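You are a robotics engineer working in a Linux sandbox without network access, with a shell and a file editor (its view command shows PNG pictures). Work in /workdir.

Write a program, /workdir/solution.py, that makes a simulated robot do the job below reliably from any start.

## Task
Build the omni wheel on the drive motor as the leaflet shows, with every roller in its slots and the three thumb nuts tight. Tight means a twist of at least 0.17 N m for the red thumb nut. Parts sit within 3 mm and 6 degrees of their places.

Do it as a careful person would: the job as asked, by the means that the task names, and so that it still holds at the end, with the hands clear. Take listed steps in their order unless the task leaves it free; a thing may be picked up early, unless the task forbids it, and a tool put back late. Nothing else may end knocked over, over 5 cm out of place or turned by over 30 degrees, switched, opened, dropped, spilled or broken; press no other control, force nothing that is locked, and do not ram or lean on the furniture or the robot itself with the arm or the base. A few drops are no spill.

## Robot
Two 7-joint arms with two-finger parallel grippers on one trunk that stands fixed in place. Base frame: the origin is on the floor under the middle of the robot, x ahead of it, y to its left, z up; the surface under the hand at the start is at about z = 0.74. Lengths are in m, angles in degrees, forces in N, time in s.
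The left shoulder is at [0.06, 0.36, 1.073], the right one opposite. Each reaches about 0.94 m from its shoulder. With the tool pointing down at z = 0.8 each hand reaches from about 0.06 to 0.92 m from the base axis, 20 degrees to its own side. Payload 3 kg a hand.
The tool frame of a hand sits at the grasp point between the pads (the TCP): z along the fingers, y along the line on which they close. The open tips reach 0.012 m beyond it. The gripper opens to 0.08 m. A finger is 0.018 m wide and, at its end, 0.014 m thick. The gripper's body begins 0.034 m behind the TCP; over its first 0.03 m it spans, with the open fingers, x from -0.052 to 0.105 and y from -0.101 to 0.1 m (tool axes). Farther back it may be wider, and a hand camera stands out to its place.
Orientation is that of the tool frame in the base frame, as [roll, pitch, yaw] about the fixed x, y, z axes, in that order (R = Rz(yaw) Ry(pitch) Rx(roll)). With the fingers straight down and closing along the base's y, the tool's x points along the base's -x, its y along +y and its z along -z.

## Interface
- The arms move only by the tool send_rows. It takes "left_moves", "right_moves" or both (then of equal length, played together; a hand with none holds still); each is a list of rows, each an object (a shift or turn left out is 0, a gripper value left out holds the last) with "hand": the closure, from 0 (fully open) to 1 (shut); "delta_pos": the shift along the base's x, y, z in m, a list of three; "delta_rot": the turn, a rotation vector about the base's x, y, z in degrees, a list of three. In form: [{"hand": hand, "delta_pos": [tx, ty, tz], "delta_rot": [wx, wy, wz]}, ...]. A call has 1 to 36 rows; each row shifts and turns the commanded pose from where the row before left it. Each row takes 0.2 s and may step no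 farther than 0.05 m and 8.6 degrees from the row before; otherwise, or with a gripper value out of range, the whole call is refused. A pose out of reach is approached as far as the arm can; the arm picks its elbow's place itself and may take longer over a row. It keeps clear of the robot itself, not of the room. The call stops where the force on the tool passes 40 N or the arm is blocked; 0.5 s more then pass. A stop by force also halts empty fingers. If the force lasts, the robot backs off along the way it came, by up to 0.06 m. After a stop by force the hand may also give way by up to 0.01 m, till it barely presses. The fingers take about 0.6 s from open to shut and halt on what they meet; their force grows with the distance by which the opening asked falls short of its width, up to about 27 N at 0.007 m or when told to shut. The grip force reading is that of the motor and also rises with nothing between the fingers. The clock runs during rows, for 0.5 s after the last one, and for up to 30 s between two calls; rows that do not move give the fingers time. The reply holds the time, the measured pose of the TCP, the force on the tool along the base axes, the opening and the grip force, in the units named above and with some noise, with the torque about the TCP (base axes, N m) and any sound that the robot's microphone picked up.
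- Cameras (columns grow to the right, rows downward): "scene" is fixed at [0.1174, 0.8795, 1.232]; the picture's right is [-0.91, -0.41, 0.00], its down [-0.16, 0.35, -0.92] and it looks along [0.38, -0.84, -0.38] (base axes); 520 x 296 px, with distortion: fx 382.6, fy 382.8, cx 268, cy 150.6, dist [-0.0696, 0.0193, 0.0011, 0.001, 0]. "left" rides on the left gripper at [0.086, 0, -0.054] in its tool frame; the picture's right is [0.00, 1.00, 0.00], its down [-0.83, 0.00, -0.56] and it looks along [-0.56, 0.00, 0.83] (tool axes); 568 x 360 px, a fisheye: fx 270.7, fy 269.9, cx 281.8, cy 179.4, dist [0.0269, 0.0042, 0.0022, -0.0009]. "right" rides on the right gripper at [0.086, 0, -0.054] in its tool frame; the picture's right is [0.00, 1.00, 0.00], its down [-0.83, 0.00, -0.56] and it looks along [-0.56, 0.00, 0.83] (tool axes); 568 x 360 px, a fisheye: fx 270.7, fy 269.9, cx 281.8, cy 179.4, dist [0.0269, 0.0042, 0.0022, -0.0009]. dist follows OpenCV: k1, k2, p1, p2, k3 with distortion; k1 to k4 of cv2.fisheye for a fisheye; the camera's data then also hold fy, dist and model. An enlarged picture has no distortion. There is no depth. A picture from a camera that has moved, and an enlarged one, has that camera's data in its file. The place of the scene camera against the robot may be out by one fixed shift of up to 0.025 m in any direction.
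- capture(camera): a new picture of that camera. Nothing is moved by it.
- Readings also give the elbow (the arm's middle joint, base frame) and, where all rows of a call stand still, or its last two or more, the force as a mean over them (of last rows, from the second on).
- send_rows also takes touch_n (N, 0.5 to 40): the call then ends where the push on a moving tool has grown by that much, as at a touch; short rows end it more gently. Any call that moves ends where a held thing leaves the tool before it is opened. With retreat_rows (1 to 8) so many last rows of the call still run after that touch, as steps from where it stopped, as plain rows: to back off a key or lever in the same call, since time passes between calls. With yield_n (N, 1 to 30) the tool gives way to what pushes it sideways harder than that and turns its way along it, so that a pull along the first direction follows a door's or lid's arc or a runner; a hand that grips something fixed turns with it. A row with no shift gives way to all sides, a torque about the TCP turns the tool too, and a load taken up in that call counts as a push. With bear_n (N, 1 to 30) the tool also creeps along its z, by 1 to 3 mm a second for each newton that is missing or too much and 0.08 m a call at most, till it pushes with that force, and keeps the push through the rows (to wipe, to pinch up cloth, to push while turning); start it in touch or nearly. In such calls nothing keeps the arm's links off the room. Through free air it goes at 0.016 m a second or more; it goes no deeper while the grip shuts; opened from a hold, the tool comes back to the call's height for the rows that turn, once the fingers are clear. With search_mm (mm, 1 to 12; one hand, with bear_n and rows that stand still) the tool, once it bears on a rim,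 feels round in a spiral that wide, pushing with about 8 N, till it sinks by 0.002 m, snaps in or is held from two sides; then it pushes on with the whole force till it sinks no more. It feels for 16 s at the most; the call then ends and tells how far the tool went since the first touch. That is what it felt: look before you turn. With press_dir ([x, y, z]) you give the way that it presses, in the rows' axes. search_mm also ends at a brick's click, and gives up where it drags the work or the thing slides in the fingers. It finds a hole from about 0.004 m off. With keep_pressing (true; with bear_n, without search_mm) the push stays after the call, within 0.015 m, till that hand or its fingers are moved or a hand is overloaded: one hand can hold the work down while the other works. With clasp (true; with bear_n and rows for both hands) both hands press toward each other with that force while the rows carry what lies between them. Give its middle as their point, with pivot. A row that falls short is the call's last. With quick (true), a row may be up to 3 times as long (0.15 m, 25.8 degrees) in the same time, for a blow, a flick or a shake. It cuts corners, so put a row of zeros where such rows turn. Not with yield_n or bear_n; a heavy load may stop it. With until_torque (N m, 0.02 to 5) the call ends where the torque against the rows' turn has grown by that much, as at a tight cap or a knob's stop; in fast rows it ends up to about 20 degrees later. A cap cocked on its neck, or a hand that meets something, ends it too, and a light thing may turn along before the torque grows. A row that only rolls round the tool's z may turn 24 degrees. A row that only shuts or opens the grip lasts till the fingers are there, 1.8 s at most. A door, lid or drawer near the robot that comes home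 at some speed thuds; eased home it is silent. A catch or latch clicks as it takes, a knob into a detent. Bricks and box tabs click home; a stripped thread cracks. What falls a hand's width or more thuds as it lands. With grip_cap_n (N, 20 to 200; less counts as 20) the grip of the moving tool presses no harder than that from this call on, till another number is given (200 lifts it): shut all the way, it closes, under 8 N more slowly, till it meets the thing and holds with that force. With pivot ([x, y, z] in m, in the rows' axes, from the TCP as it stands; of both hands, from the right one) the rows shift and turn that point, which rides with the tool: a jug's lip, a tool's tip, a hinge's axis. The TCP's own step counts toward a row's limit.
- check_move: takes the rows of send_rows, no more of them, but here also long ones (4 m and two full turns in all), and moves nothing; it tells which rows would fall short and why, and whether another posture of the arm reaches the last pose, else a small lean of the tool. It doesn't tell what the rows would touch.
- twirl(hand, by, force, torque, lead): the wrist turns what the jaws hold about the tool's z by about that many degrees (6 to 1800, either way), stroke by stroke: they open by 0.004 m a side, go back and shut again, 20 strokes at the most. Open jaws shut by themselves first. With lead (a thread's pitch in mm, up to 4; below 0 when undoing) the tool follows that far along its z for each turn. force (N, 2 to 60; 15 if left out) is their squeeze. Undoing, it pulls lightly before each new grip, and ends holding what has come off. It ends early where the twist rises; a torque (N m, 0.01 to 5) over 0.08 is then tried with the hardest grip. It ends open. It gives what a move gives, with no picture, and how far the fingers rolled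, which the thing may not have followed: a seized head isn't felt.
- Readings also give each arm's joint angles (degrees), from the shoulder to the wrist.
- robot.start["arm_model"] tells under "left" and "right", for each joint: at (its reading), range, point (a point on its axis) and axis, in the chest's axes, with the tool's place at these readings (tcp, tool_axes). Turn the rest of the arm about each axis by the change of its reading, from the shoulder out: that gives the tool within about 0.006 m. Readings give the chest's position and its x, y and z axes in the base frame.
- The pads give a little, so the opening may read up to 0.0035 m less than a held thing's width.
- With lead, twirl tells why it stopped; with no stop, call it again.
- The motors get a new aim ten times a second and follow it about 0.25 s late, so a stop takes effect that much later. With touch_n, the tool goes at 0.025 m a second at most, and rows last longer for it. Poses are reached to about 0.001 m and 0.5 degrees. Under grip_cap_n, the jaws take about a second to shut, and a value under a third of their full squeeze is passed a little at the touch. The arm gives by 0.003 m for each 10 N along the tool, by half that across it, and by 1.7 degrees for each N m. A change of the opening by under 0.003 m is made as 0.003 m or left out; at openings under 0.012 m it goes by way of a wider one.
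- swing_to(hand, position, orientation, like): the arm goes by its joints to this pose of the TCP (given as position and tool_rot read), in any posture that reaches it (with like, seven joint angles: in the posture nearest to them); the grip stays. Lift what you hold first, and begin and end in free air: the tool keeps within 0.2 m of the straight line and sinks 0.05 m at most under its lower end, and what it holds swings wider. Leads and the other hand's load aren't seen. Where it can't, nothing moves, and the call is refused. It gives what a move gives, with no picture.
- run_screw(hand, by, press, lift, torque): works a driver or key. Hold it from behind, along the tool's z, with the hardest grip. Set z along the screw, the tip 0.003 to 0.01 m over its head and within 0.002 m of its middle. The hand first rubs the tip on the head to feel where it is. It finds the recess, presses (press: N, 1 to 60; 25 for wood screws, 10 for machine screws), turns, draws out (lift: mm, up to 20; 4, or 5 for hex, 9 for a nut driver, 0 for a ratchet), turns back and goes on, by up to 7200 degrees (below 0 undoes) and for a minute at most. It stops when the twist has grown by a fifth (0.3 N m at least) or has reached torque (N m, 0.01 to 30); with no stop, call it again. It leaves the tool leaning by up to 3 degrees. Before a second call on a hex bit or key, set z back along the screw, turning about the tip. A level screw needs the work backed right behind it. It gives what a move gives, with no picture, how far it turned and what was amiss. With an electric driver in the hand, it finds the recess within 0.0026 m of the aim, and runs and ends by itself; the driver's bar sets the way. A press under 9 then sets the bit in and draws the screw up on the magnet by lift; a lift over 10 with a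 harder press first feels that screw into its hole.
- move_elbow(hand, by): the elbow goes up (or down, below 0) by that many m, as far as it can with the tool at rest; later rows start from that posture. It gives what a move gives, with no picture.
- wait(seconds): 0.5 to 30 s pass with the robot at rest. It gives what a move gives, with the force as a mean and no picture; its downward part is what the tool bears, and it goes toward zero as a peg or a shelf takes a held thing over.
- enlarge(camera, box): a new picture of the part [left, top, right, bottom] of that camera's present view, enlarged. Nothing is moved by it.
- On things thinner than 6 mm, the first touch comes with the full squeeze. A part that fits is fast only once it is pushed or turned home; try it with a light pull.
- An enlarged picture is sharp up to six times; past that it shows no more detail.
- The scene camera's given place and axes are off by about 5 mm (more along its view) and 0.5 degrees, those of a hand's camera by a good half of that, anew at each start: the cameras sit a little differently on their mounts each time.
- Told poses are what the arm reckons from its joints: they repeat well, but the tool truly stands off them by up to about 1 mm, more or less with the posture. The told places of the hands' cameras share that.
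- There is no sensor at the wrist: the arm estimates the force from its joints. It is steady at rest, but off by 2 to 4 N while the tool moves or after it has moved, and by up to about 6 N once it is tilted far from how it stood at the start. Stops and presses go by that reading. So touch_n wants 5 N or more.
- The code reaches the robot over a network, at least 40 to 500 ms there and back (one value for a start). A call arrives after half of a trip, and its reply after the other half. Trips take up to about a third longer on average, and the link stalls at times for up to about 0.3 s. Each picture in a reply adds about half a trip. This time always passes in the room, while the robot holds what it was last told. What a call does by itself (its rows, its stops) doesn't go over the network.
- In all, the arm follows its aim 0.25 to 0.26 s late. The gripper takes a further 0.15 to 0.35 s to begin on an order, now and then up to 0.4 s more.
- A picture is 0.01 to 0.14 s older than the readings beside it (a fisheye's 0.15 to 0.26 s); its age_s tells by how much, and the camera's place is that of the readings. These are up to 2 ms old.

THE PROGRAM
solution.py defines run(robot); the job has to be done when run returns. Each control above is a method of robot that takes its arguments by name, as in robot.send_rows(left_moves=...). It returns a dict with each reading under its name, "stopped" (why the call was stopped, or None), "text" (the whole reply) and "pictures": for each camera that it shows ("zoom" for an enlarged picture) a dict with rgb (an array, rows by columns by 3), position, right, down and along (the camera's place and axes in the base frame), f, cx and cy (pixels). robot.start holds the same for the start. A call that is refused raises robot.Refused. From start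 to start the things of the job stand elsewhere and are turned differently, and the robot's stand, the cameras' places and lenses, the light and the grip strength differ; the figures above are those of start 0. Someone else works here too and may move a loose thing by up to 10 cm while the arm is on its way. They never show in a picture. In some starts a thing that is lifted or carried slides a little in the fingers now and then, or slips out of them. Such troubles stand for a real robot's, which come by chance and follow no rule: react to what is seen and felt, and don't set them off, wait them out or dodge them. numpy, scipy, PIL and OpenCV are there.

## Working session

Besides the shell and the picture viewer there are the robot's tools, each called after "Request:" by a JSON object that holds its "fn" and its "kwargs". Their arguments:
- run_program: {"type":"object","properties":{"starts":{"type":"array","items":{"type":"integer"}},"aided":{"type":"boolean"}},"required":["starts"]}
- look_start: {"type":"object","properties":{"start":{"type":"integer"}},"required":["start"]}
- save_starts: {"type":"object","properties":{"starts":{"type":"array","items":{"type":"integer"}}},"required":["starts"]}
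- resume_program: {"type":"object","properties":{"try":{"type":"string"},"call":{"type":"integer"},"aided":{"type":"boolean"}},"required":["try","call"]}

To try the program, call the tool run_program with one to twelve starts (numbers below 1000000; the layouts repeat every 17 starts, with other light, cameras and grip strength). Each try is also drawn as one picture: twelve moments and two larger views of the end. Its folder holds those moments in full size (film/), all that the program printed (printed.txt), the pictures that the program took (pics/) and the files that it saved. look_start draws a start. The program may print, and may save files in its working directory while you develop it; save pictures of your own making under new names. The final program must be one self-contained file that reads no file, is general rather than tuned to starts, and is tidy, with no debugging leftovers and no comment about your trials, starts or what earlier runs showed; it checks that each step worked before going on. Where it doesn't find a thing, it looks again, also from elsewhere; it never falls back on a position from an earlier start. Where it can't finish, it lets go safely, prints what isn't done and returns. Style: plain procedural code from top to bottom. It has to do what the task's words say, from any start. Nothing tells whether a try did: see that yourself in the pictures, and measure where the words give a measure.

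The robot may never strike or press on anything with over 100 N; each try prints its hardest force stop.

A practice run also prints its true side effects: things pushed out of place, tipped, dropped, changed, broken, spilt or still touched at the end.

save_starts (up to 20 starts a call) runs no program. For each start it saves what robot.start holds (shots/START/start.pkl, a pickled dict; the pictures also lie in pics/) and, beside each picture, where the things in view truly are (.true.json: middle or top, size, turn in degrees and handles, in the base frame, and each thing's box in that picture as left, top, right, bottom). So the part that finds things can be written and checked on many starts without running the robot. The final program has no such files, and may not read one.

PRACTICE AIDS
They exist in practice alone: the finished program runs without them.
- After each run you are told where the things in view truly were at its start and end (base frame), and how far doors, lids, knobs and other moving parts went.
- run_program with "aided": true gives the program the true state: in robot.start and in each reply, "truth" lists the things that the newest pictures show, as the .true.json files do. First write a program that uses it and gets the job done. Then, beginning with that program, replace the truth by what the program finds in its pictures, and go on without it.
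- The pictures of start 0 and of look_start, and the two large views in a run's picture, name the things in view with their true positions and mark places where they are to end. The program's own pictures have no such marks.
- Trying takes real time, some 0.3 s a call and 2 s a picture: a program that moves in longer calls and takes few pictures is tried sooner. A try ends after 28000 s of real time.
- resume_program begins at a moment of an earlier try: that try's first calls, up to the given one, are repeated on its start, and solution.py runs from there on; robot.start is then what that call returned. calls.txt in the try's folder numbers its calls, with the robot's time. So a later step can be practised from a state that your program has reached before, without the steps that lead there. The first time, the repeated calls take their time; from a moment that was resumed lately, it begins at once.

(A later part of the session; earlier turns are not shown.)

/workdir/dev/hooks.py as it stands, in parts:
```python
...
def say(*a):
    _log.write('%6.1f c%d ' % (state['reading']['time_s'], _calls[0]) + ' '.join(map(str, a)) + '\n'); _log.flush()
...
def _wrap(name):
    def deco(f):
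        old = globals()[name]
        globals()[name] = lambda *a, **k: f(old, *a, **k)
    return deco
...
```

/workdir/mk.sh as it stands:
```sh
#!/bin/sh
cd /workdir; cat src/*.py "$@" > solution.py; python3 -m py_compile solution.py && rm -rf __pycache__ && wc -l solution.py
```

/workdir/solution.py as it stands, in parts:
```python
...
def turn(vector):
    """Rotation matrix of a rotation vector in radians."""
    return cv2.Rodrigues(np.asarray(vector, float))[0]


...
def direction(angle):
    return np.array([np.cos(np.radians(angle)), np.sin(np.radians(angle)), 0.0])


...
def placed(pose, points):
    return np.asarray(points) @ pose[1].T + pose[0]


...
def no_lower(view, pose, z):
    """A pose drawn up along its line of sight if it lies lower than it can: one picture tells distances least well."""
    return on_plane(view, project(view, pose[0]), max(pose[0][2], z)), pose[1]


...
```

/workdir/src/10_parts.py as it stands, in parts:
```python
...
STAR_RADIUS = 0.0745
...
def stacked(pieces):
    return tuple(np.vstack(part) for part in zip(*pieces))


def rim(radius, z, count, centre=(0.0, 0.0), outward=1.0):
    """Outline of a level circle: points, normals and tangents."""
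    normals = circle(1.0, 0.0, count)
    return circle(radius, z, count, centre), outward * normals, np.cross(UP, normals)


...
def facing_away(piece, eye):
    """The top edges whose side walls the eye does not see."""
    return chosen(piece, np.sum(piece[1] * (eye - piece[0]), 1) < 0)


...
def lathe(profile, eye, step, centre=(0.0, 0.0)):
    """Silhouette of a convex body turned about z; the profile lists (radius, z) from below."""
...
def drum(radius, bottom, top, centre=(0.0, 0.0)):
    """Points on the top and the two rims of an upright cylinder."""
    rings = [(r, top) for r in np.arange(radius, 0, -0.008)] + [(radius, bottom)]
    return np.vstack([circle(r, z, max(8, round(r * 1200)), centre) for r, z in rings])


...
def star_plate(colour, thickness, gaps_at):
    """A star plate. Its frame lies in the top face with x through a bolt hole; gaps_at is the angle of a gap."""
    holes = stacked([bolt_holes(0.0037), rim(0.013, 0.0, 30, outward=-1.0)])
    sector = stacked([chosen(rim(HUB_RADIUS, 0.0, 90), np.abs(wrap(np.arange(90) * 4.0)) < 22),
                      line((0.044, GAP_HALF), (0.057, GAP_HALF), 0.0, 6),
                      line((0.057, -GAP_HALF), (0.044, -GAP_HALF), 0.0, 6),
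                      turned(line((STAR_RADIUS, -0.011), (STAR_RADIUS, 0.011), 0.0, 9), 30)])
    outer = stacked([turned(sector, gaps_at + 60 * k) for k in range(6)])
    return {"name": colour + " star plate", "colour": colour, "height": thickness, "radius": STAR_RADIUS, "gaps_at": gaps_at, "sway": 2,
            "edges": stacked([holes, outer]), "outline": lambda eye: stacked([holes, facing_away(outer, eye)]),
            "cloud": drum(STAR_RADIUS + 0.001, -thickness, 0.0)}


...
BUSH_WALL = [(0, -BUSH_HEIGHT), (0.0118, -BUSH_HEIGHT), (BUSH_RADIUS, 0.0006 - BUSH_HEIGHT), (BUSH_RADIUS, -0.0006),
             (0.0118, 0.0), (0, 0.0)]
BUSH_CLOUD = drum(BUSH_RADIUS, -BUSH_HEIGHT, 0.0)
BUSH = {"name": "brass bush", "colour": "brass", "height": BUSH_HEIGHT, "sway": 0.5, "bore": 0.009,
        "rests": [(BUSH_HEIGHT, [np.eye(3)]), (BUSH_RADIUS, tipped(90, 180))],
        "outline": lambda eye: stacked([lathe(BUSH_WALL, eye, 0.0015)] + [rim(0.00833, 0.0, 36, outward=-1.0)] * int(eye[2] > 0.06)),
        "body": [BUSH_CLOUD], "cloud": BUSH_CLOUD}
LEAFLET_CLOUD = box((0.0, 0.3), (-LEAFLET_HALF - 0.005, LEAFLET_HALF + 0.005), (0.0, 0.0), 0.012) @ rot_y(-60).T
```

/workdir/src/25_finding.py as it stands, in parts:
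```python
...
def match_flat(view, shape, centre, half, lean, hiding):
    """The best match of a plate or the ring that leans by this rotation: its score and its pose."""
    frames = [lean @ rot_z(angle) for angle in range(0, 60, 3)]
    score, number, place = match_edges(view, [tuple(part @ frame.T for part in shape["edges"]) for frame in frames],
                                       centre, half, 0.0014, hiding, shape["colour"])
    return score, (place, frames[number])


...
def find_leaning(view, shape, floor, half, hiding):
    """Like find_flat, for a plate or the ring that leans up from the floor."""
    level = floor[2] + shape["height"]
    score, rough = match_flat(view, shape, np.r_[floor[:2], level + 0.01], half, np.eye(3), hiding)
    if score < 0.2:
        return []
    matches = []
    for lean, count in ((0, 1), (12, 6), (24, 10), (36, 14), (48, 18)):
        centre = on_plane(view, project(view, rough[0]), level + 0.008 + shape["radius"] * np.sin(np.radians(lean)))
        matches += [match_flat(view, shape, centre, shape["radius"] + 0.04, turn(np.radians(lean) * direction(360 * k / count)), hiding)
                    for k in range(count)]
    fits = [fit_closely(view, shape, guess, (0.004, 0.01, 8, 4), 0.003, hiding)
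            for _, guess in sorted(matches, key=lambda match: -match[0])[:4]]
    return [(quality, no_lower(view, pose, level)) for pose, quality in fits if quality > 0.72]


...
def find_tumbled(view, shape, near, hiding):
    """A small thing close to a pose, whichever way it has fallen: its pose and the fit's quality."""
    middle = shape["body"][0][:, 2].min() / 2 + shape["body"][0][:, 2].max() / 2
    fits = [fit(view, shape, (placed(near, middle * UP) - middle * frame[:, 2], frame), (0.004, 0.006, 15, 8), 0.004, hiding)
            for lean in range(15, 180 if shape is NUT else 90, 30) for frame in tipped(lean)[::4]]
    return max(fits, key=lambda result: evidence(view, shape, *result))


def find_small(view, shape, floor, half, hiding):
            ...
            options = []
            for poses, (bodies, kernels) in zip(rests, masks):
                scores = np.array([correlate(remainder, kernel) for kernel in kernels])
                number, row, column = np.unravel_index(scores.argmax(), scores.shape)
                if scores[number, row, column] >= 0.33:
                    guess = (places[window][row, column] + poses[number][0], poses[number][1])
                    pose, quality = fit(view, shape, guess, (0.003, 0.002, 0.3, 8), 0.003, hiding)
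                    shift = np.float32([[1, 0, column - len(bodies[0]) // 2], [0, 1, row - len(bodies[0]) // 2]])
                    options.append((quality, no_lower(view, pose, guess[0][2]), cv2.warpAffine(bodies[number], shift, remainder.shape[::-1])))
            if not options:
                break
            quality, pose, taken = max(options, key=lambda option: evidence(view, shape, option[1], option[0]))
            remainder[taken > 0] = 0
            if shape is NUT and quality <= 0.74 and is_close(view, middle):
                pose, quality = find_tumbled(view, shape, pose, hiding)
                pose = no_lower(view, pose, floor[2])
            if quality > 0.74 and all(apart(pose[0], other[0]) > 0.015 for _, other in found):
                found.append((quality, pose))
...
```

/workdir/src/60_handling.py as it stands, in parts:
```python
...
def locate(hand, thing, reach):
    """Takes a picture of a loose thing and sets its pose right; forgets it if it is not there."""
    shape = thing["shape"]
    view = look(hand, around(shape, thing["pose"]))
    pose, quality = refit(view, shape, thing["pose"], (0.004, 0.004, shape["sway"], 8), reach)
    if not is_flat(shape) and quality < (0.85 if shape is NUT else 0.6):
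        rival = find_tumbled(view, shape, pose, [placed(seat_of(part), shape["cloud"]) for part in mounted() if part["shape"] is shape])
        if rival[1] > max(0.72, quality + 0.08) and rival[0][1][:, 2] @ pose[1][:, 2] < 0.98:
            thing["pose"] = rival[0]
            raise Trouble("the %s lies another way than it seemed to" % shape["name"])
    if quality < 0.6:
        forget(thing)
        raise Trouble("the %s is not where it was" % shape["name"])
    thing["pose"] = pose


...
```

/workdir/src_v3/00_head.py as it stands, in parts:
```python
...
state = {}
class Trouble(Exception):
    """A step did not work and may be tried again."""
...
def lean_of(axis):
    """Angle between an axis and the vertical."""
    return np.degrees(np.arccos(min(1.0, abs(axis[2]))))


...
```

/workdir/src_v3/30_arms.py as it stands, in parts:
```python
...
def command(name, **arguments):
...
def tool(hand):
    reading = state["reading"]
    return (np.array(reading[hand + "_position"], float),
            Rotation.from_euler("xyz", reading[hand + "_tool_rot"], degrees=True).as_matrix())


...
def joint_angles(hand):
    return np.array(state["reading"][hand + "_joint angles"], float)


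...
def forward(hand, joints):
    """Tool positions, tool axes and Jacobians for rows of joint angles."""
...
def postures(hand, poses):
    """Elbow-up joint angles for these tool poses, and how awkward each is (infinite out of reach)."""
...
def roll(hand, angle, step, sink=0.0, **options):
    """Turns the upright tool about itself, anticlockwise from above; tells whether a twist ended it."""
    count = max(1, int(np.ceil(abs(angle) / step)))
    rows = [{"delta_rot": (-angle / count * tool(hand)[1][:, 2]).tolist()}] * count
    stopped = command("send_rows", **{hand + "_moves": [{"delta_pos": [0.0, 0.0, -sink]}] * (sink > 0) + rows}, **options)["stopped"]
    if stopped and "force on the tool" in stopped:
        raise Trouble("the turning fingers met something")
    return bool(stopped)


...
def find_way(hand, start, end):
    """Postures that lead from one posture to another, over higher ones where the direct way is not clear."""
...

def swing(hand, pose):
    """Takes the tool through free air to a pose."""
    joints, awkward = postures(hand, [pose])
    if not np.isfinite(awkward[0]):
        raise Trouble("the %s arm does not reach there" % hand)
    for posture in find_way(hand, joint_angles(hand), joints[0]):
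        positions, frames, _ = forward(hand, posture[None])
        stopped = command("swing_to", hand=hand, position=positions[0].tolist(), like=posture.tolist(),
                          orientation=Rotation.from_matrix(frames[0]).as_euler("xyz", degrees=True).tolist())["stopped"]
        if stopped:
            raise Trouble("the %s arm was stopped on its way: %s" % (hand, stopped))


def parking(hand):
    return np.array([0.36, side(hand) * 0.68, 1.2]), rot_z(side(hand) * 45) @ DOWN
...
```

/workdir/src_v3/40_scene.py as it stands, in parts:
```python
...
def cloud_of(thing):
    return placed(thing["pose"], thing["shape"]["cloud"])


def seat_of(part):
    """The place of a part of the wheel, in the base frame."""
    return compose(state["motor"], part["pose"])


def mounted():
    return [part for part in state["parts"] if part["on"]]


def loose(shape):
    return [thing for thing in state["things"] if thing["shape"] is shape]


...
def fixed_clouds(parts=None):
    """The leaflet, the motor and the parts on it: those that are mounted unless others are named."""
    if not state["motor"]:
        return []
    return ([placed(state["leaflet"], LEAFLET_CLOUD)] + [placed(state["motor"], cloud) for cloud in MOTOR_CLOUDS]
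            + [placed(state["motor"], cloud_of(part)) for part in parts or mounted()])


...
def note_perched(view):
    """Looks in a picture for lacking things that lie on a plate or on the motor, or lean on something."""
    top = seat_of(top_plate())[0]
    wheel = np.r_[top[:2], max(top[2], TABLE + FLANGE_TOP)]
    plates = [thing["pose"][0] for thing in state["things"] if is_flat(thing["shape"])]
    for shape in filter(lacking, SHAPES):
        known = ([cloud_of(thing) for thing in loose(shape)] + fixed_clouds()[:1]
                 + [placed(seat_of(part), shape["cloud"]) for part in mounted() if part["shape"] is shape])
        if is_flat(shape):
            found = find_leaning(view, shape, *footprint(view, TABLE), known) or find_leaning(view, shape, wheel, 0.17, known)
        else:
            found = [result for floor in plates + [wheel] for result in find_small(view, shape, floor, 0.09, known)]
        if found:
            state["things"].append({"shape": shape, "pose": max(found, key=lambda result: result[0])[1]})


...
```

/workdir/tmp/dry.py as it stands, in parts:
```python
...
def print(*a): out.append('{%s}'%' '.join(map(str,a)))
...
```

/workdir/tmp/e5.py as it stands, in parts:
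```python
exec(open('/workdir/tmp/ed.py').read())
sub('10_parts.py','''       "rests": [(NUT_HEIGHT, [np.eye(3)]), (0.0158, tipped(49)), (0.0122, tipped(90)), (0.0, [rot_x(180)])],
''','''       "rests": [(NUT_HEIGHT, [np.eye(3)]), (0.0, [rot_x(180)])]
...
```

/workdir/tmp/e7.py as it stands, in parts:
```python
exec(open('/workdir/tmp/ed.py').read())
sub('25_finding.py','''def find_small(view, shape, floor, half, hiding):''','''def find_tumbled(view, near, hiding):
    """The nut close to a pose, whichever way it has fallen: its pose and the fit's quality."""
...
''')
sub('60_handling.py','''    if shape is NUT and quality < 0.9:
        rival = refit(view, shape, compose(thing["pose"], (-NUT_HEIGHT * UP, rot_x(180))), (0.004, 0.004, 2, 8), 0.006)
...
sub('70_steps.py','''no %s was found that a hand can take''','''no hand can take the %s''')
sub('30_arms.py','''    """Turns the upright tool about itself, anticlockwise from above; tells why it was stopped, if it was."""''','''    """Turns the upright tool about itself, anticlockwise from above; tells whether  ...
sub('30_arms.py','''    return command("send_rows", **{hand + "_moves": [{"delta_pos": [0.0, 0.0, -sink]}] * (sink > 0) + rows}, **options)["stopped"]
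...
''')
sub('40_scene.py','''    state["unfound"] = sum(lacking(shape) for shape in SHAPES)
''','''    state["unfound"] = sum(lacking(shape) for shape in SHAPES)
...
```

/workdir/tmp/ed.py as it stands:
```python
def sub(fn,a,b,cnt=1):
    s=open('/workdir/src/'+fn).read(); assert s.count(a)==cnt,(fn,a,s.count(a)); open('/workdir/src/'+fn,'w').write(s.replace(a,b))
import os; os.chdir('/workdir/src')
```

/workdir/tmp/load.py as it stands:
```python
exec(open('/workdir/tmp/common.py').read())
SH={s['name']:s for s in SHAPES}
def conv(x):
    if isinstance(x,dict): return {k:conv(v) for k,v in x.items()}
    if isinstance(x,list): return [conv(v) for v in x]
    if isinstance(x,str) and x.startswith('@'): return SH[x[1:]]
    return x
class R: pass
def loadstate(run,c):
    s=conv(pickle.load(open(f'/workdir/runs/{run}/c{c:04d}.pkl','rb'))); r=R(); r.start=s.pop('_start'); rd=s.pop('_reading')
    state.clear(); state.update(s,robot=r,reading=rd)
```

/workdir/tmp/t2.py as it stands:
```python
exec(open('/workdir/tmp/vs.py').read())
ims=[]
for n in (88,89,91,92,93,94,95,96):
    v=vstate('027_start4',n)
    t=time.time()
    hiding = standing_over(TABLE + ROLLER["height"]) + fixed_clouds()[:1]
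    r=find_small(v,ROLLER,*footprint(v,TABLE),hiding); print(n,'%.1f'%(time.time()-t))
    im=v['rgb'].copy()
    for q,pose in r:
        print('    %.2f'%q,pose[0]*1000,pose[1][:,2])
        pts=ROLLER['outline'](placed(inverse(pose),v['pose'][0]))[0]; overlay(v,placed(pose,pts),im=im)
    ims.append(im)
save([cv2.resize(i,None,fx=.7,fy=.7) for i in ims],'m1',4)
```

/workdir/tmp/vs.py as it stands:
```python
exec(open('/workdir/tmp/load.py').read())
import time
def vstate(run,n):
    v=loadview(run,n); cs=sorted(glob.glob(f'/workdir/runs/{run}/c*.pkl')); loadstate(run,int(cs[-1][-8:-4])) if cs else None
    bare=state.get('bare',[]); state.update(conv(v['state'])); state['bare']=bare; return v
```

```bash
cd /workdir && cat > tmp/t1.py <<'E'
exec(open('/workdir/tmp/vs.py').read())
loadstate('028_start4',385)
print(joint_angles('right'),tool('right')[0])
for h,p in state['failed']:
    j=postures(h,[p])[0][0]; way=find_way(h,joint_angles(h),j)
    pos,fr,_=forward(h,joint_angles(h)+np.linspace(0,1,21)[:,None]*(way[0]-joint_angles(h)))
    print(h,p[0],'lean %.0f'%lean_of(p[1][:,2]),p[1][:,2],j.round(),len(way),'minz %.3f'%pos[:,2].min())
E
python3 tmp/t1.py; sed -n 383,392p runs/028_start4/calls.txt | cut -c1-200; grep -c refused runs/02[0-7]*/log.txt | grep -v ":0"
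```

```text
[  40.3   37.4    2.9   81.6   -2.6   62.1 -174.4] [0.59 0.12 0.95]
right [0.51 0.23 0.86] lean 49 [-0.37  0.66 -0.65] [45. 46.  0. 86. 65. 54. 52.] 1 minz 0.864
right [0.51 0.27 0.86] lean 49 [-0.37  0.66 -0.65] [47. 51.  0. 78. 64. 54. 57.] 1 minz 0.864
right [0.48 0.26 0.86] lean 49 [-0.37  0.66 -0.65] [49. 47.  0. 86. 67. 51. 54.] 1 minz 0.864
right [0.51 0.29 0.86] lean 49 [-0.37  0.66 -0.65] [48. 54.  0. 73. 63. 54. 60.] 1 minz 0.864
right [0.5  0.23 0.86] lean 49 [ 0.21  0.73 -0.65] [ 56.  41.   0.  96. 108.  15.  50.] 1 minz 0.864
right [0.51 0.27 0.86] lean 49 [ 0.21  0.73 -0.65] [ 57.  45.   0.  89. 102.  13.  58.] 1 minz 0.864
right [0.47 0.26 0.86] lean 49 [ 0.21  0.73 -0.65] [ 60.  42.   0.  93. 110.  12.  51.] 1 minz 0.864
right [0.5  0.29 0.86] lean 49 [ 0.21  0.73 -0.65] [59. 49.  0. 85. 97. 11. 64.] 1 minz 0.864
right [0.51 0.23 0.86] lean 49 [-0.37  0.66 -0.65] [45. 46.  0. 86. 65. 54. 52.] 1 minz 0.864
right [0.51 0.27 0.86] lean 49 [-0.37  0.66 -0.65] [47. 51.  0. 78. 64. 54. 57.] 1 minz 0.864
right [0.48 0.26 0.86] lean 49 [-0.37  0.66 -0.65] [49. 47.  0. 86. 67. 51. 54.] 1 minz 0.864
right [0.51 0.29 0.86] lean 49 [-0.37  0.66 -0.65] [48. 54.  0. 73. 63. 54. 60.] 1 minz 0.864
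right [0.5  0.23 0.86] lean 49 [ 0.21  0.73 -0.65] [ 56.  41.   0.  96. 108.  15.  50.] 1 minz 0.864
right [0.51 0.27 0.86] lean 49 [ 0.21  0.73 -0.65] [ 57.  45.   0.  89. 102.  13.  58.] 1 minz 0.864
right [0.47 0.26 0.86] lean 49 [ 0.21  0.73 -0.65] [ 60.  42.   0.  93. 110.  12.  51.] 1 minz 0.864
right [0.5  0.29 0.86] lean 49 [ 0.21  0.73 -0.65] [59. 49.  0. 85. 97. 11. 64.] 1 minz 0.864
right [0.51 0.23 0.86] lean 49 [-0.37  0.66 -0.65] [45. 46.  0. 86. 65. 54. 52.] 1 minz 0.864
right [0.51 0.27 0.86] lean 49 [-0.37  0.66 -0.65] [47. 51.  0. 78. 64. 54. 57.] 1 minz 0.864
right [0.48 0.26 0.86] lean 49 [-0.37  0.66 -0.65] [49. 47.  0. 86. 67. 51. 54.] 1 minz 0.864
right [0.51 0.29 0.86] lean 49 [-0.37  0.66 -0.65] [48. 54.  0. 73. 63. 54. 60.] 1 minz 0.864
right [0.5  0.23 0.86] lean 49 [ 0.21  0.73 -0.65] [ 56.  41.   0.  96. 108.  15.  50.] 1 minz 0.864
right [0.51 0.27 0.86] lean 49 [ 0.21  0.73 -0.65] [ 57.  45.   0.  89. 102.  13.  58.] 1 minz 0.864
right [0.47 0.26 0.86] lean 49 [ 0.21  0.73 -0.65] [ 60.  42.   0.  93. 110.  12.  51.] 1 minz 0.864
right [0.5  0.29 0.86] lean 49 [ 0.21  0.73 -0.65] [59. 49.  0. 85. 97. 11. 64.] 1 minz 0.864
383 576.7 s send_rows
384 578.3 s send_rows
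385 581.3 s send_rows
386 621.6 s swing_to
387 623.4 s send_rows
388 625.7 s send_rows
389 627.2 s send_rows
390 628.5 s send_rows
391 629.9 s send_rows
392 631.1 s wait
runs/026_start6/log.txt:1
runs/027_start11/log.txt:1
```

```bash
cd /workdir && python3 - <<'E'
exec(open('/workdir/tmp/ed.py').read())
sub('30_arms.py','''def swing(hand, pose):
''','''def take_posture(hand, posture, splits=2):
    """Swings the arm to a posture. Where the robot finds no way in one go, it is asked for one half after the other."""
    positions, frames, _ = forward(hand, posture[None])
    try:
        stopped = command("swing_to", hand=hand, position=positions[0].tolist(), like=posture.tolist(),
                          orientation=Rotation.from_matrix(frames[0]).as_euler("xyz", degrees=True).tolist())["stopped"]
    except Trouble:
        if not splits:
            raise
        for half in ((joint_angles(hand) + posture) / 2, posture):
            take_posture(hand, half, splits - 1)
        return
    if stopped:
        raise Trouble("the %s arm was stopped on its way: %s" % (hand, stopped))


def swing(hand, pose):
''')
sub('30_arms.py','''        positions, frames, _ = forward(hand, posture[None])
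        stopped = command("swing_to", hand=hand, position=positions[0].tolist(), like=posture.tolist(),
                          orientation=Rotation.from_matrix(frames[0]).as_euler("xyz", degrees=True).tolist())["stopped"]
        if stopped:
            raise Trouble("the %s arm was stopped on its way: %s" % (hand, stopped))


def parking''','''        take_posture(hand, posture)


def parking''')
E
cat >> dev/two.py <<'E'
@_wrap('take_posture')
def _(old, hand, posture, splits=2):
    if splits < 2: say('  half', splits, joint_angles(hand).round(), posture.round())
    return old(hand, posture, splits)
E
grep -B3 -A2 refused runs/026_start6/log.txt runs/027_start11/log.txt | cut -c1-200; ./mk.sh dev/hooks.py dev/two.py
```

```text
runs/026_start6/log.txt-1537.1 c1052   feel  [-0.1 -0.5 -0.3] mm [ 0.2  0.3 -0.1] deg F [0.9, -0.9, -0.2]
runs/026_start6/log.txt-1539.2 c1054   shut 0.0229 22.1 [1.0, -0.6, -0.5]
runs/026_start6/log.txt-1541.9 c1056 SET_ASIDE
runs/026_start6/log.txt:1541.9 c1056 TROUBLE Trying again: swing_to was refused: it found no way there; nothing moved
runs/026_start6/log.txt-1545.0 c1057 SET_ASIDE
runs/026_start6/log.txt-1553.5 c1060   fit v185 red thumb nut q=0.76 [-0.7 -0.5 -0.6] mm [0.1 0.2 2.6] deg
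--
runs/027_start11/log.txt-1539.3 c914   feel  [-0.1  0.4  0.7] mm [ 0.1 -0.2 -0.5] deg F [1.9, 1.2, 2.8]
runs/027_start11/log.txt-1544.0 c918   shut 0.0224 43.3 [1.5, 1.3, 2.8]
runs/027_start11/log.txt-1547.1 c920 SET_ASIDE
runs/027_start11/log.txt:1547.1 c920 TROUBLE Trying again: swing_to was refused: it found no way there; nothing moved
runs/027_start11/log.txt-1550.3 c921 SET_ASIDE
runs/027_start11/log.txt-1558.2 c924   fit v153 red thumb nut q=0.76 [ 0.2  1.2 -0.5] mm [-0.3 -0.7  0.4] deg
1985 solution.py
```

Request:
{"fn": "resume_program", "kwargs": {"try": "027_start4", "call": 365, "aided": true}}

```text
start 4: the program ran to its end; ended at 647 s after 62 calls; force stops 0; side effects: none; picture: runs/029_start4/film.png
truly, at the start (base frame, m): drive motor middle [0.564, -0.026, 0.806], turned -88.0 degrees; brass bush middle [0.384, -0.001, 0.762], turned -159.0 degrees; grey star plate middle [0.395, 0.147, 0.746], turned 99.0 degrees; orange star plate middle [0.616, 0.174, 0.754], turned -132.0 degrees; white star plate middle [0.697, 0.381, 0.744], turned -7.0 degrees; clamp ring middle [0.43, -0.11, 0.743], turned -87.0 degrees; blue roller middle [0.405, -0.345, 0.752], turned 145.0 degrees; blue roller middle [0.451, 0.006, 0.752], turned -141.0 degrees; blue roller middle [0.582, -0.13, 0.752], turned 164.0 degrees; blue roller middle [0.456, -0.497, 0.752], turned -162.0 degrees; blue roller middle [0.729, 0.017, 0.752], turned -38.0 degrees; blue roller middle [0.476, -0.215, 0.752], turned 175.0 degrees; blue roller middle [0.387, -0.205, 0.752], turned -64.0 degrees; blue roller middle [0.369, -0.159, 0.752], turned -39.0 degrees; blue roller middle [0.585, -0.318, 0.758], turned 140.0 degrees; blue roller middle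 [0.415, -0.282, 0.752], turned -171.0 degrees
truly, at the end (base frame, m): drive motor middle [0.565, -0.026, 0.806], turned -87.0 degrees; brass bush middle [0.565, -0.026, 0.828], turned -164.0 degrees; grey star plate middle [0.565, -0.026, 0.812], turned 93.0 degrees; orange star plate middle [0.564, -0.026, 0.832], turned -147.0 degrees; white star plate middle [0.697, 0.381, 0.744], turned -7.0 degrees; clamp ring middle [0.43, -0.11, 0.743], turned -87.0 degrees; blue roller middle [0.405, -0.345, 0.752], turned 145.0 degrees; blue roller middle [0.568, -0.088, 0.814], turned -177.0 degrees; blue roller middle [0.621, -0.054, 0.814], turned -117.0 degrees; blue roller middle [0.627, -0.022, 0.842], turned 93.0 degrees; blue roller middle [0.387, -0.205, 0.752], turned -64.0 degrees; blue roller middle [0.369, -0.159, 0.752], turned -39.0 degrees; blue roller middle [0.634, -0.124, 0.752], turned 130.0 degrees; blue roller middle [0.415, -0.282, 0.752], turned -171.0 degrees; blue roller middle [0.618, 0.009, 0.814], turned -57.0 degrees; blue roller middle [0.512, -0.06, 0.814], turned -57.0 degrees
```

```bash
cd /workdir; cut -c1-170 runs/029_start4/log.txt | head -60
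```

```text
 549.7 c366 SEARCH
 554.5 c370 note v0 lacking [] loose 11
 554.5 c370 target [587.  120.8 759. ] [ 0. -0.  1.]
 554.5 c370 PICK-ASIDE blue roller right cost 0.15 [587.  120.8 759. ] d 148 lean 0 yaw -135 w 0.016 [  42.   53.    0.   84.   -0.   43. -183.]
 564.7 c374   fit v1 blue roller q=1.00 [ 0.9 -1.  -0.2] mm [-0.1 -0.5  0. ] deg
 568.2 c377   fit v2 blue roller q=0.95 [1.5 1.8 2.8] mm [-0.8  0.7 -6.8] deg
 571.2 c378   feel  [-0.8 -0.  -0.6] mm [ 0.2  0.4 -0. ] deg F [0.0, 0.9, 1.7]
 575.8 c382   shut 0.0242 20.8 [0.4, 0.8, 2.3]
 578.9 c384 SET_ASIDE
 578.9 c384   half 1 [  41.   42.    2.   84.   -3.   55. -174.] [ 43.  44.   1.  85.  31.  54. -61.]
 583.9 c385   half 1 [ 42.  44.   2.  85.  31.  55. -61.] [45. 46.  0. 86. 65. 54. 53.]
 592.0 c388   feel  [ 1.   0.6 -0.4] mm [-0.2  0.2  0.3] deg F [3.9, 6.3, 0.5]
 597.5 c393   fit v3 blue roller q=0.57 [ 10.6 -10.9  -2.7] mm [11.1 -1.9  2. ] deg
 597.5 c393 TROUBLE Trying again: the blue roller lies another way than it seemed to
 602.5 c394 target [515.5 223.2 752.6] [-0.5  0.9 -0. ]
 602.5 c394 PICK blue roller right cost 2.08 [515.5 223.2 752.6] d 253 lean 2 yaw 29 w 0.038 [52. 57.  0. 77. -2. 45. 25.]
 607.9 c398   fit v4 blue roller q=0.99 [ 0.1 -0.2 -0.6] mm [0.9 0.5 0.3] deg
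 611.6 c401   fit v5 blue roller q=0.97 [-0.  -0.6 -0.1] mm [ 0.  0. -0.] deg
 614.6 c402   feel  [ 0.5  0.2 -0.2] mm [0.  0.  0.1] deg F [0.4, 0.3, 1.6]
 618.1 c405   shut 0.0372 20.9 [0.2, -0.1, 1.9]
 624.1 c410   fit v6 blue roller q=0.97 [-1.7 -0.8 -0.5] mm [-0.2 -0.   0.1] deg
 624.1 c410   fit v6 orange star plate q=0.91 [-1.  -1.1 -1.1] mm [ 0.4 -0.2 -0.1] deg
 627.5 c413   fit v7 blue roller q=0.98 [-0.3  0.   0.3] mm [-0.2  1.  -0.3] deg
 629.7 c414   feel  [-0.4  0.5  0.1] mm [ 0.  -0.4 -0. ] deg F [-0.9, -0.6, 0.4]
 634.4 c418   feel  [-0.1 -0.1 -0.8] mm [ 0.  -0.2 -0.1] deg F [-0.1, 0.3, 1.8]
 634.4 c418   lowered load-seat [-0.  -0.1 -0.1] mm [ 0.  -0.2 -0.1] deg held [ 2.3 -0.6  0. ] mm [ 0.4  1.  -0.2] deg
 639.9 c423   fit v8 blue roller q=0.73 [ 0.3  0.7 -0.8] mm [0.9 2.8 0.7] deg
 639.9 c423 WITHDRAW
```

```bash
cd /workdir && cat src/35_cameras.py; ./mk.sh; python3 -m pyflakes solution.py 2>&1 | head; awk 'length($0)>132{print FILENAME": "FNR": "length($0)}' solution.py; grep -n "#" solution.py | grep -v "^[0-9]*:# -----"; grep -n "open(\|import \|print(" solution.py; python3 - <<'E'
import ast,re
s=open('/workdir/solution.py').read(); t=ast.parse(s)
names=[n.name for n in t.body if isinstance(n,(ast.FunctionDef,ast.ClassDef))]+[x.id for n in t.body if isinstance(n,ast.Assign) for x in n.targets if isinstance(x,ast.Name)]
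print('unused',[n for n in names if len(re.findall(r'\b'+n+r'\b',s))<2])
E
```

```text
# ---------------------------------------------------------------- the hand cameras

MOUNT = (np.array([0.086, 0.0, -0.0547]), rot_y(-34.26) @ rot_z(90))


def camera_on(pose, correction):
    """The camera's pose for a tool pose; the correction is the mount's shift (m) and turn (radians)."""
    return compose(pose, (MOUNT[0] + correction[:3], turn(correction[3:]) @ MOUNT[1]))


def finger_clouds(pose, width):
    pad = box((-0.0095, 0.0095), (width / 2 - 0.0005, width / 2 + 0.015), (-0.006, FINGERTIP + 0.0005))
    stem = np.vstack([box((-0.01, 0.01), (width / 2 + 0.005, width / 2 + 0.015), (-0.006, -0.004)),
                      box((-0.011, 0.011), (width / 2 + 0.013, width / 2 + 0.027), (-0.034, -0.02))])
    body = box((-0.021, 0.021), (0.0, 0.102), (-0.04, -0.033))
    return [placed(pose, part * [1, sign, 1]) for part in (pad, stem, body) for sign in (-1, 1)]


def fisheye_pixels(hand, points):
    lens = state["robot"].start["pictures"][hand]
    local = placed(inverse(camera_on(tool(hand), state["mount"][hand])), points)
    across = np.maximum(np.hypot(local[:, 0], local[:, 1]), 1e-9)
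    angle = np.arctan2(across, local[:, 2])
    angle = angle * (1 + sum(k * angle ** (2 * n + 2) for n, k in enumerate(lens["dist"])))
    return np.array([lens["cx"], lens["cy"]]) + lens["f"] * (angle / across)[:, None] * local[:, :2]


def look(hand, points):
    """An enlarged picture, taken at rest, that shows these points as far as the lens does."""
    command("wait", seconds=0.5)
    rows, columns = state["robot"].start["pictures"][hand]["rgb"].shape[:2]
    pixels = fisheye_pixels(hand, np.asarray(points))
    low, high = np.clip([pixels.min(0), pixels.max(0)], 0, [columns, rows])
    half = np.clip((high - low).max() / 2, 45, rows / 2)
    middle = np.clip((low + high) / 2, half, [columns - half, rows - half])
    picture = state["robot"].enlarge(camera=hand, box=[int(edge) for edge in np.r_[middle - half, middle + half]])
    picture = picture["pictures"]["zoom"]
    axes = Rotation.from_matrix(np.array([picture["right"], picture["down"], picture["along"]]).T).as_matrix()
    pose = (tool(hand)[0], axes @ MOUNT[1].T)
    return {"image": cv2.GaussianBlur(picture["rgb"].astype(np.float32), (0, 0), 0.8), "f": picture["f"],
            "centre": np.array([picture["cx"], picture["cy"]]), "tool": pose,
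            "pose": camera_on(pose, state["mount"][hand]), "hand": finger_clouds(pose, opening(hand))}


def viewpoint(point, distance, yaw, tilt, slant):
    """Tool pose that has the camera this far from a point, which it sees at a slant from the vertical.

    At yaw 0 the camera looks away from the robot; a tilt turns its axis from 34 degrees toward straight down.
    """
    frame = rot_z(yaw) @ rot_y(tilt) @ DOWN
    eye = point + distance * (np.cos(np.radians(slant)) * UP - np.sin(np.radians(slant)) * direction(yaw))
    return eye - frame @ MOUNT[0], frame


def solve_mount(views, motors):
    """The mount's correction and the motor's pose that explain all views, given the motor as each view has it.

    Also tells how well the worst view agrees with them.
    """
    start = (np.r_[np.mean([pose[0][:2] for pose in motors], 0), TABLE], motors[0][1])
    scale = np.r_[[0.005] * 3, [0.007] * 3, 0.02, 0.02, 0.001, 0.1]

    def unpacked(x):
        x = x * scale
        return [dict(view, pose=camera_on(view["tool"], x[:6])) for view in views], (start[0] + x[6:9], turn(x[9] * UP) @ start[1])

    def cost(x):
        corrected, motor = unpacked(x)
        return np.concatenate([0.4 * softened(4 * misfit(view, motor, match) / span)
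                               for view, match in zip(corrected, matches)] + [x])

    x = np.zeros(10)
    matches = [match_outline(view, MOTOR, pose, unhidden(view, ()), 2) for view, pose in zip(views, motors)]
    for span in (40, 8, 6, 4, 3, 2, 2):
        x = least_squares(cost, x, method="lm").x
        corrected, motor = unpacked(x)
        matches = [match_outline(view, MOTOR, motor, unhidden(view, ()), min(span, 8)) for view in corrected]
    return (x * scale)[:6], motor, min(agreement(view, motor, match, 2) for view, match in zip(corrected, matches))


1844 solution.py
python3.13: No module named pyflakes
solution.py: 214: 136
solution.py: 271: 133
solution.py: 540: 136
solution.py: 594: 142
solution.py: 796: 133
solution.py: 1412: 136
120:# A shape is a dict. outline(eye): the edges that an eye at this place in the shape's frame sees. cloud: points on its hull.
121:# height: that of its frame over the table. sway: how far it may lean there. rests: the ways in which it may lie, the
122:# usual one first, each as the height of its frame and the turns that it may have.
1200:# drop: how far over its place a thing is let go, at the least and at the most. turns: the turns that leave it as it is,
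1201:# each with a cost. play: how far it may be seen off its place, sideways, in height and in lean.
1202:# The bush's last hold serves to stand it up when it has fallen over. The nut's last ones take it when it lies on its
1203:# rim, and lay it on its rim when it is upside down.
7:import cv2
8:import numpy as np
9:from scipy.optimize import least_squares
10:from scipy.spatial.transform import Rotation
498:def footprint(view, z):
610:    centre, half = footprint(view, TABLE)
629:    centre, half = footprint(view, TABLE + BASE_TOP)
1061:        poses = [pose for _, pose in (find_flat if is_flat(shape) else find_small)(view, shape, *footprint(view, TABLE), hiding)]
1079:            found = find_leaning(view, shape, *footprint(view, TABLE), known) or find_leaning(view, shape, wheel, 0.17, known)
1089:    centre, half = footprint(view, TABLE)
1791:    print("Trying again:", trouble)
1840:        print("The wheel is built and its three nuts are tight.")
1844:        print("Not done:", ", ".join(undone) or "the last check of the wheel")
unused ['run']
```

```bash
cd /workdir && (python3 tmp/dry.py 1 2 3 6 9 > tmp/o1.txt 2>&1 & python3 tmp/dry.py 10 11 12 13 14 > tmp/o2.txt 2>&1; wait); cut -c1-200 tmp/o1.txt | tail -20; cut -c1-200 tmp/o2.txt | tail -20
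```

```text
1 54s swings 84 (search 0 bare 130) brL3.8/0 [aside 126]blR2.4/8 grL2.9/15 blL1.6/0 blL2.0/0 blL2.0/0 blL2.0/8 blL2.2/0 blL2.3/0 orL1.9/0 blL2.3/0 blL2.5/0 blR2.6/0 blR2.0/0 blR2.0/0 [aside 157]blR2.1
2 48s swings 77 (search 0 bare 161) brL3.7/1 grL2.3/15 blL1.6/8 blL1.7/0 blL2.0/0 blL2.1/0 blL2.1/0 blL2.4/0 orL1.9/0 blL2.5/0 blR2.6/0 blR2.8/18 blR2.1/0 blR3.2/30 [aside 166]blR2.4/13 blR2.2/0 whL3.
3 51s swings 78 (search 0 bare 197) brL4.9/15 [aside 120]reL1.5/7 grL2.5/14 blL2.0/0 blL2.2/0 blL2.4/0 blR2.6/0 blR2.0/0 blR2.5/18 orR2.0/0 blR2.8/30 blR2.8/8 blR3.2/30 blR3.1/30 blR3.3/30 blL3.6/8 wh
6 48s swings 73 (search 0 bare 182) brR3.2/0 grR2.7/24 blR1.8/0 blR2.0/0 blR2.0/0 blR2.0/0 blR2.1/0 blR2.1/0 orR1.9/0 blR2.3/8 blR2.3/8 blR2.4/0 blR2.5/8 blR2.8/30 [aside 132]blR2.1/32 blR2.8/30 whL3.
9 50s swings 77 (search 0 bare 156) brL3.4/0 [aside 151]blL2.0/0 [aside 80]blR1.8/8 grR2.8/14 blR2.0/0 blR2.0/0 blR1.9/0 blR2.0/0 blR2.0/0 blR2.0/0 orR2.2/0 blR2.2/8 blR2.2/8 blR2.2/8 blR2.8/30 blR3.0
10 50s swings 78 (search 0 bare 187) brL3.2/0 grL2.5/24 blL2.2/8 blL2.2/0 blL2.5/18 blR2.6/0 blR2.0/0 blR2.4/8 orR2.1/0 blR2.4/18 blR2.6/30 blR2.8/30 blR2.8/30 blR2.9/0 blR3.1/30 whL3.2/0 meL2.2/0 reL
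11 51s swings 74 (search 0 bare 135) brL4.6/15 grL2.4/14 blL1.5/8 blL1.6/8 blL1.9/0 blR2.6/0 blR2.1/0 blR2.0/0 orR2.2/0 blR2.2/8 blR2.3/30 blR2.5/8 blR2.6/18 blR2.6/30 blR2.6/8 whL3.2/0 meL2.2/0 reL2.
12 54s swings 91 (search 0 bare 192) brL3.0/0 PINCHblL0.2/0 [aside 189]blL2.9/30 grL2.7/23 blL1.9/0 blL2.0/0 blL2.1/0 blL2.2/8 blL2.6/0 blL2.6/0 orL2.0/0 blL2.6/30 blR2.6/0 blR2.5/8 blR2.8/30 blR3.3/3
13 52s swings 85 (search 0 bare 181) [aside 357]brL4.7/42 brL4.4/15 [aside 169]blL2.7/33 grL2.9/23 blL1.6/8 blL1.9/0 blL2.0/0 blL2.2/0 blL2.4/0 blL3.1/18 orL2.0/0 blR2.6/0 blR2.7/18 blR3.0/30 blR2.9/3
14 40s swings 76 (search 0 bare 138) brR3.8/8 grR2.8/15 blR1.8/8 blR2.0/0 blR1.9/0 blR2.0/0 blR2.0/0 blR2.2/0 orR2.3/0 blR2.2/8 blR2.5/0 blR2.5/18 blR2.6/18 blR2.7/30 blR3.1/30 whL3.3/10 meL2.2/15 reL
```

```bash
cd /workdir && for n in 214 271 540 594 796 1412; do sed -n ${n}p solution.py; done; python3 - <<'E'
exec(open('/workdir/tmp/ed.py').read())
sub('10_parts.py','''    return {"name": colour + " star plate", "colour": colour, "height": thickness, "radius": STAR_RADIUS, "gaps_at": gaps_at, "sway": 2,
            "edges": stacked([holes, outer]), "outline": lambda eye: stacked([holes, facing_away(outer, eye)]),
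            "cloud": drum(STAR_RADIUS + 0.001, -thickness, 0.0)}''','''    return {"name": colour + " star plate", "colour": colour, "height": thickness, "radius": STAR_RADIUS, "gaps_at": gaps_at,
            "edges": stacked([holes, outer]), "outline": lambda eye: stacked([holes, facing_away(outer, eye)]),
            "cloud": drum(STAR_RADIUS + 0.001, -thickness, 0.0), "sway": 2}''')
sub('10_parts.py','''        "outline": lambda eye: stacked([lathe(BUSH_WALL, eye, 0.0015)] + [rim(0.00833, 0.0, 36, outward=-1.0)] * int(eye[2] > 0.06)),
''','''        "outline": lambda eye: stacked([lathe(BUSH_WALL, eye, 0.0015)] + [BUSH_BORE] * int(eye[2] > 0.06)),
''')
sub('10_parts.py','''BUSH_CLOUD = drum(''','''BUSH_BORE = rim(0.00833, 0.0, 36, outward=-1.0)
BUSH_CLOUD = drum(''')
sub('25_finding.py','''        matches += [match_flat(view, shape, centre, shape["radius"] + 0.04, turn(np.radians(lean) * direction(360 * k / count)), hiding)
                    for k in range(count)]
''','''        frames = [turn(np.radians(lean) * direction(360 * k / count)) for k in range(count)]
        matches += [match_flat(view, shape, centre, shape["radius"] + 0.04, frame, hiding) for frame in frames]
''')
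sub('25_finding.py','''                    options.append((quality, no_lower(view, pose, guess[0][2]), cv2.warpAffine(bodies[number], shift, remainder.shape[::-1])))
''','''                    taken = cv2.warpAffine(bodies[number], shift, remainder.shape[::-1])
                    options.append((quality, no_lower(view, pose, guess[0][2]), taken))
''')
sub('25_finding.py','''    middle = shape["body"][0][:, 2].min() / 2 + shape["body"][0][:, 2].max() / 2
''','''    middle = (shape["body"][0][:, 2].min() + shape["body"][0][:, 2].max()) / 2
''')
sub('30_arms.py','''    rows = [{"delta_rot": (-angle / count * tool(hand)[1][:, 2]).tolist()}] * count
    stopped = command("send_rows", **{hand + "_moves": [{"delta_pos": [0.0, 0.0, -sink]}] * (sink > 0) + rows}, **options)["stopped"]
''','''    rows = [{"delta_pos": [0.0, 0.0, -sink]}] * (sink > 0) + [{"delta_rot": (-angle / count * tool(hand)[1][:, 2]).tolist()}] * count
    stopped = command("send_rows", **{hand + "_moves": rows}, **options)["stopped"]
''')
sub('30_arms.py','''    rows = [{"delta_pos": [0.0, 0.0, -sink]}] * (sink > 0) + [{"delta_rot": (-angle / count * tool(hand)[1][:, 2]).tolist()}] * count
''','''    rows = [{"delta_pos": [0.0, 0.0, -sink]}] if sink else []
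    rows += [{"delta_rot": (-angle / count * tool(hand)[1][:, 2]).tolist()}] * count
''')
sub('60_handling.py','''        rival = find_tumbled(view, shape, pose, [placed(seat_of(part), shape["cloud"]) for part in mounted() if part["shape"] is shape])
''','''        rival = find_tumbled(view, shape, pose, mounted_clouds(shape))
''')
sub('40_scene.py','''        known = ([cloud_of(thing) for thing in loose(shape)] + fixed_clouds()[:1]
                 + [placed(seat_of(part), shape["cloud"]) for part in mounted() if part["shape"] is shape])
''','''        known = [cloud_of(thing) for thing in loose(shape)] + fixed_clouds()[:1] + mounted_clouds(shape)
''')
sub('40_scene.py','''def loose(shape):''','''def mounted_clouds(shape):
    return [placed(seat_of(part), shape["cloud"]) for part in mounted() if part["shape"] is shape]


def loose(shape):''')
E
cd /workdir; ./mk.sh; awk 'length($0)>132{print FILENAME": "FNR": "length($0)}' solution.py; python3 tmp/t2.py | head -12; python3 tmp/dry.py 14 | cut -c1-400; python3 - <<'E'
# undefined-name check
import ast,builtins,symtable
s=open('/workdir/solution.py').read()
top=symtable.symtable(s,'s','exec'); g={x.get_name() for x in top.get_symbols() if x.is_assigned() or x.is_imported()}|set(dir(builtins))
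def walk(t):
    for x in t.get_symbols():
        if x.is_global() and x.is_referenced() and x.get_name() not in g: print('undefined',t.get_name(),x.get_name())
    for c in t.get_children(): walk(c)
walk(top); print('ok')
E
cp solution.py tmp/clean_v4.py; cp -r src src_v4; md5sum solution.py
```

```text
    return {"name": colour + " star plate", "colour": colour, "height": thickness, "radius": STAR_RADIUS, "gaps_at": gaps_at, "sway": 2,
        "outline": lambda eye: stacked([lathe(BUSH_WALL, eye, 0.0015)] + [rim(0.00833, 0.0, 36, outward=-1.0)] * int(eye[2] > 0.06)),
        matches += [match_flat(view, shape, centre, shape["radius"] + 0.04, turn(np.radians(lean) * direction(360 * k / count)), hiding)
                    options.append((quality, no_lower(view, pose, guess[0][2]), cv2.warpAffine(bodies[number], shift, remainder.shape[::-1])))
    stopped = command("send_rows", **{hand + "_moves": [{"delta_pos": [0.0, 0.0, -sink]}] * (sink > 0) + rows}, **options)["stopped"]
        rival = find_tumbled(view, shape, pose, [placed(seat_of(part), shape["cloud"]) for part in mounted() if part["shape"] is shape])
1850 solution.py
88 0.3
89 0.7
    0.98 [ 453.31 -276.52  752.5 ] [ 1.   -0.01 -0.  ]
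    0.82 [ 389.14 -201.14  752.5 ] [-0.43  0.9   0.  ]
    1.00 [ 370.89 -156.22  752.5 ] [-0.79  0.61 -0.  ]
91 0.5
    1.00 [587.61 121.19 759.66] [0. 0. 1.]
92 0.5
    0.87 [ 634.89 -124.01  752.5 ] [-0.64  0.77 -0.  ]
    1.00 [588.19 119.61 759.23] [-0.01 -0.    1.  ]
93 0.3
    1.00 [588.55 120.01 759.  ] [ 0. -0.  1.]
14 44s swings 76 (search 0 bare 138) brR3.8/8 grR2.8/15 blR1.8/8 blR2.0/0 blR1.9/0 blR2.0/0 blR2.0/0 blR2.2/0 orR2.3/0 blR2.2/8 blR2.5/0 blR2.5/18 blR2.6/18 blR2.7/30 blR3.1/30 whL3.3/10 meL2.2/15 reL1.8/0 reL2.0/0 reL2.0/0 {The wheel is built and its three nuts are tight.}
ok
b11e09981746c0b5b8aa13cdee34cae9  solution.py
```

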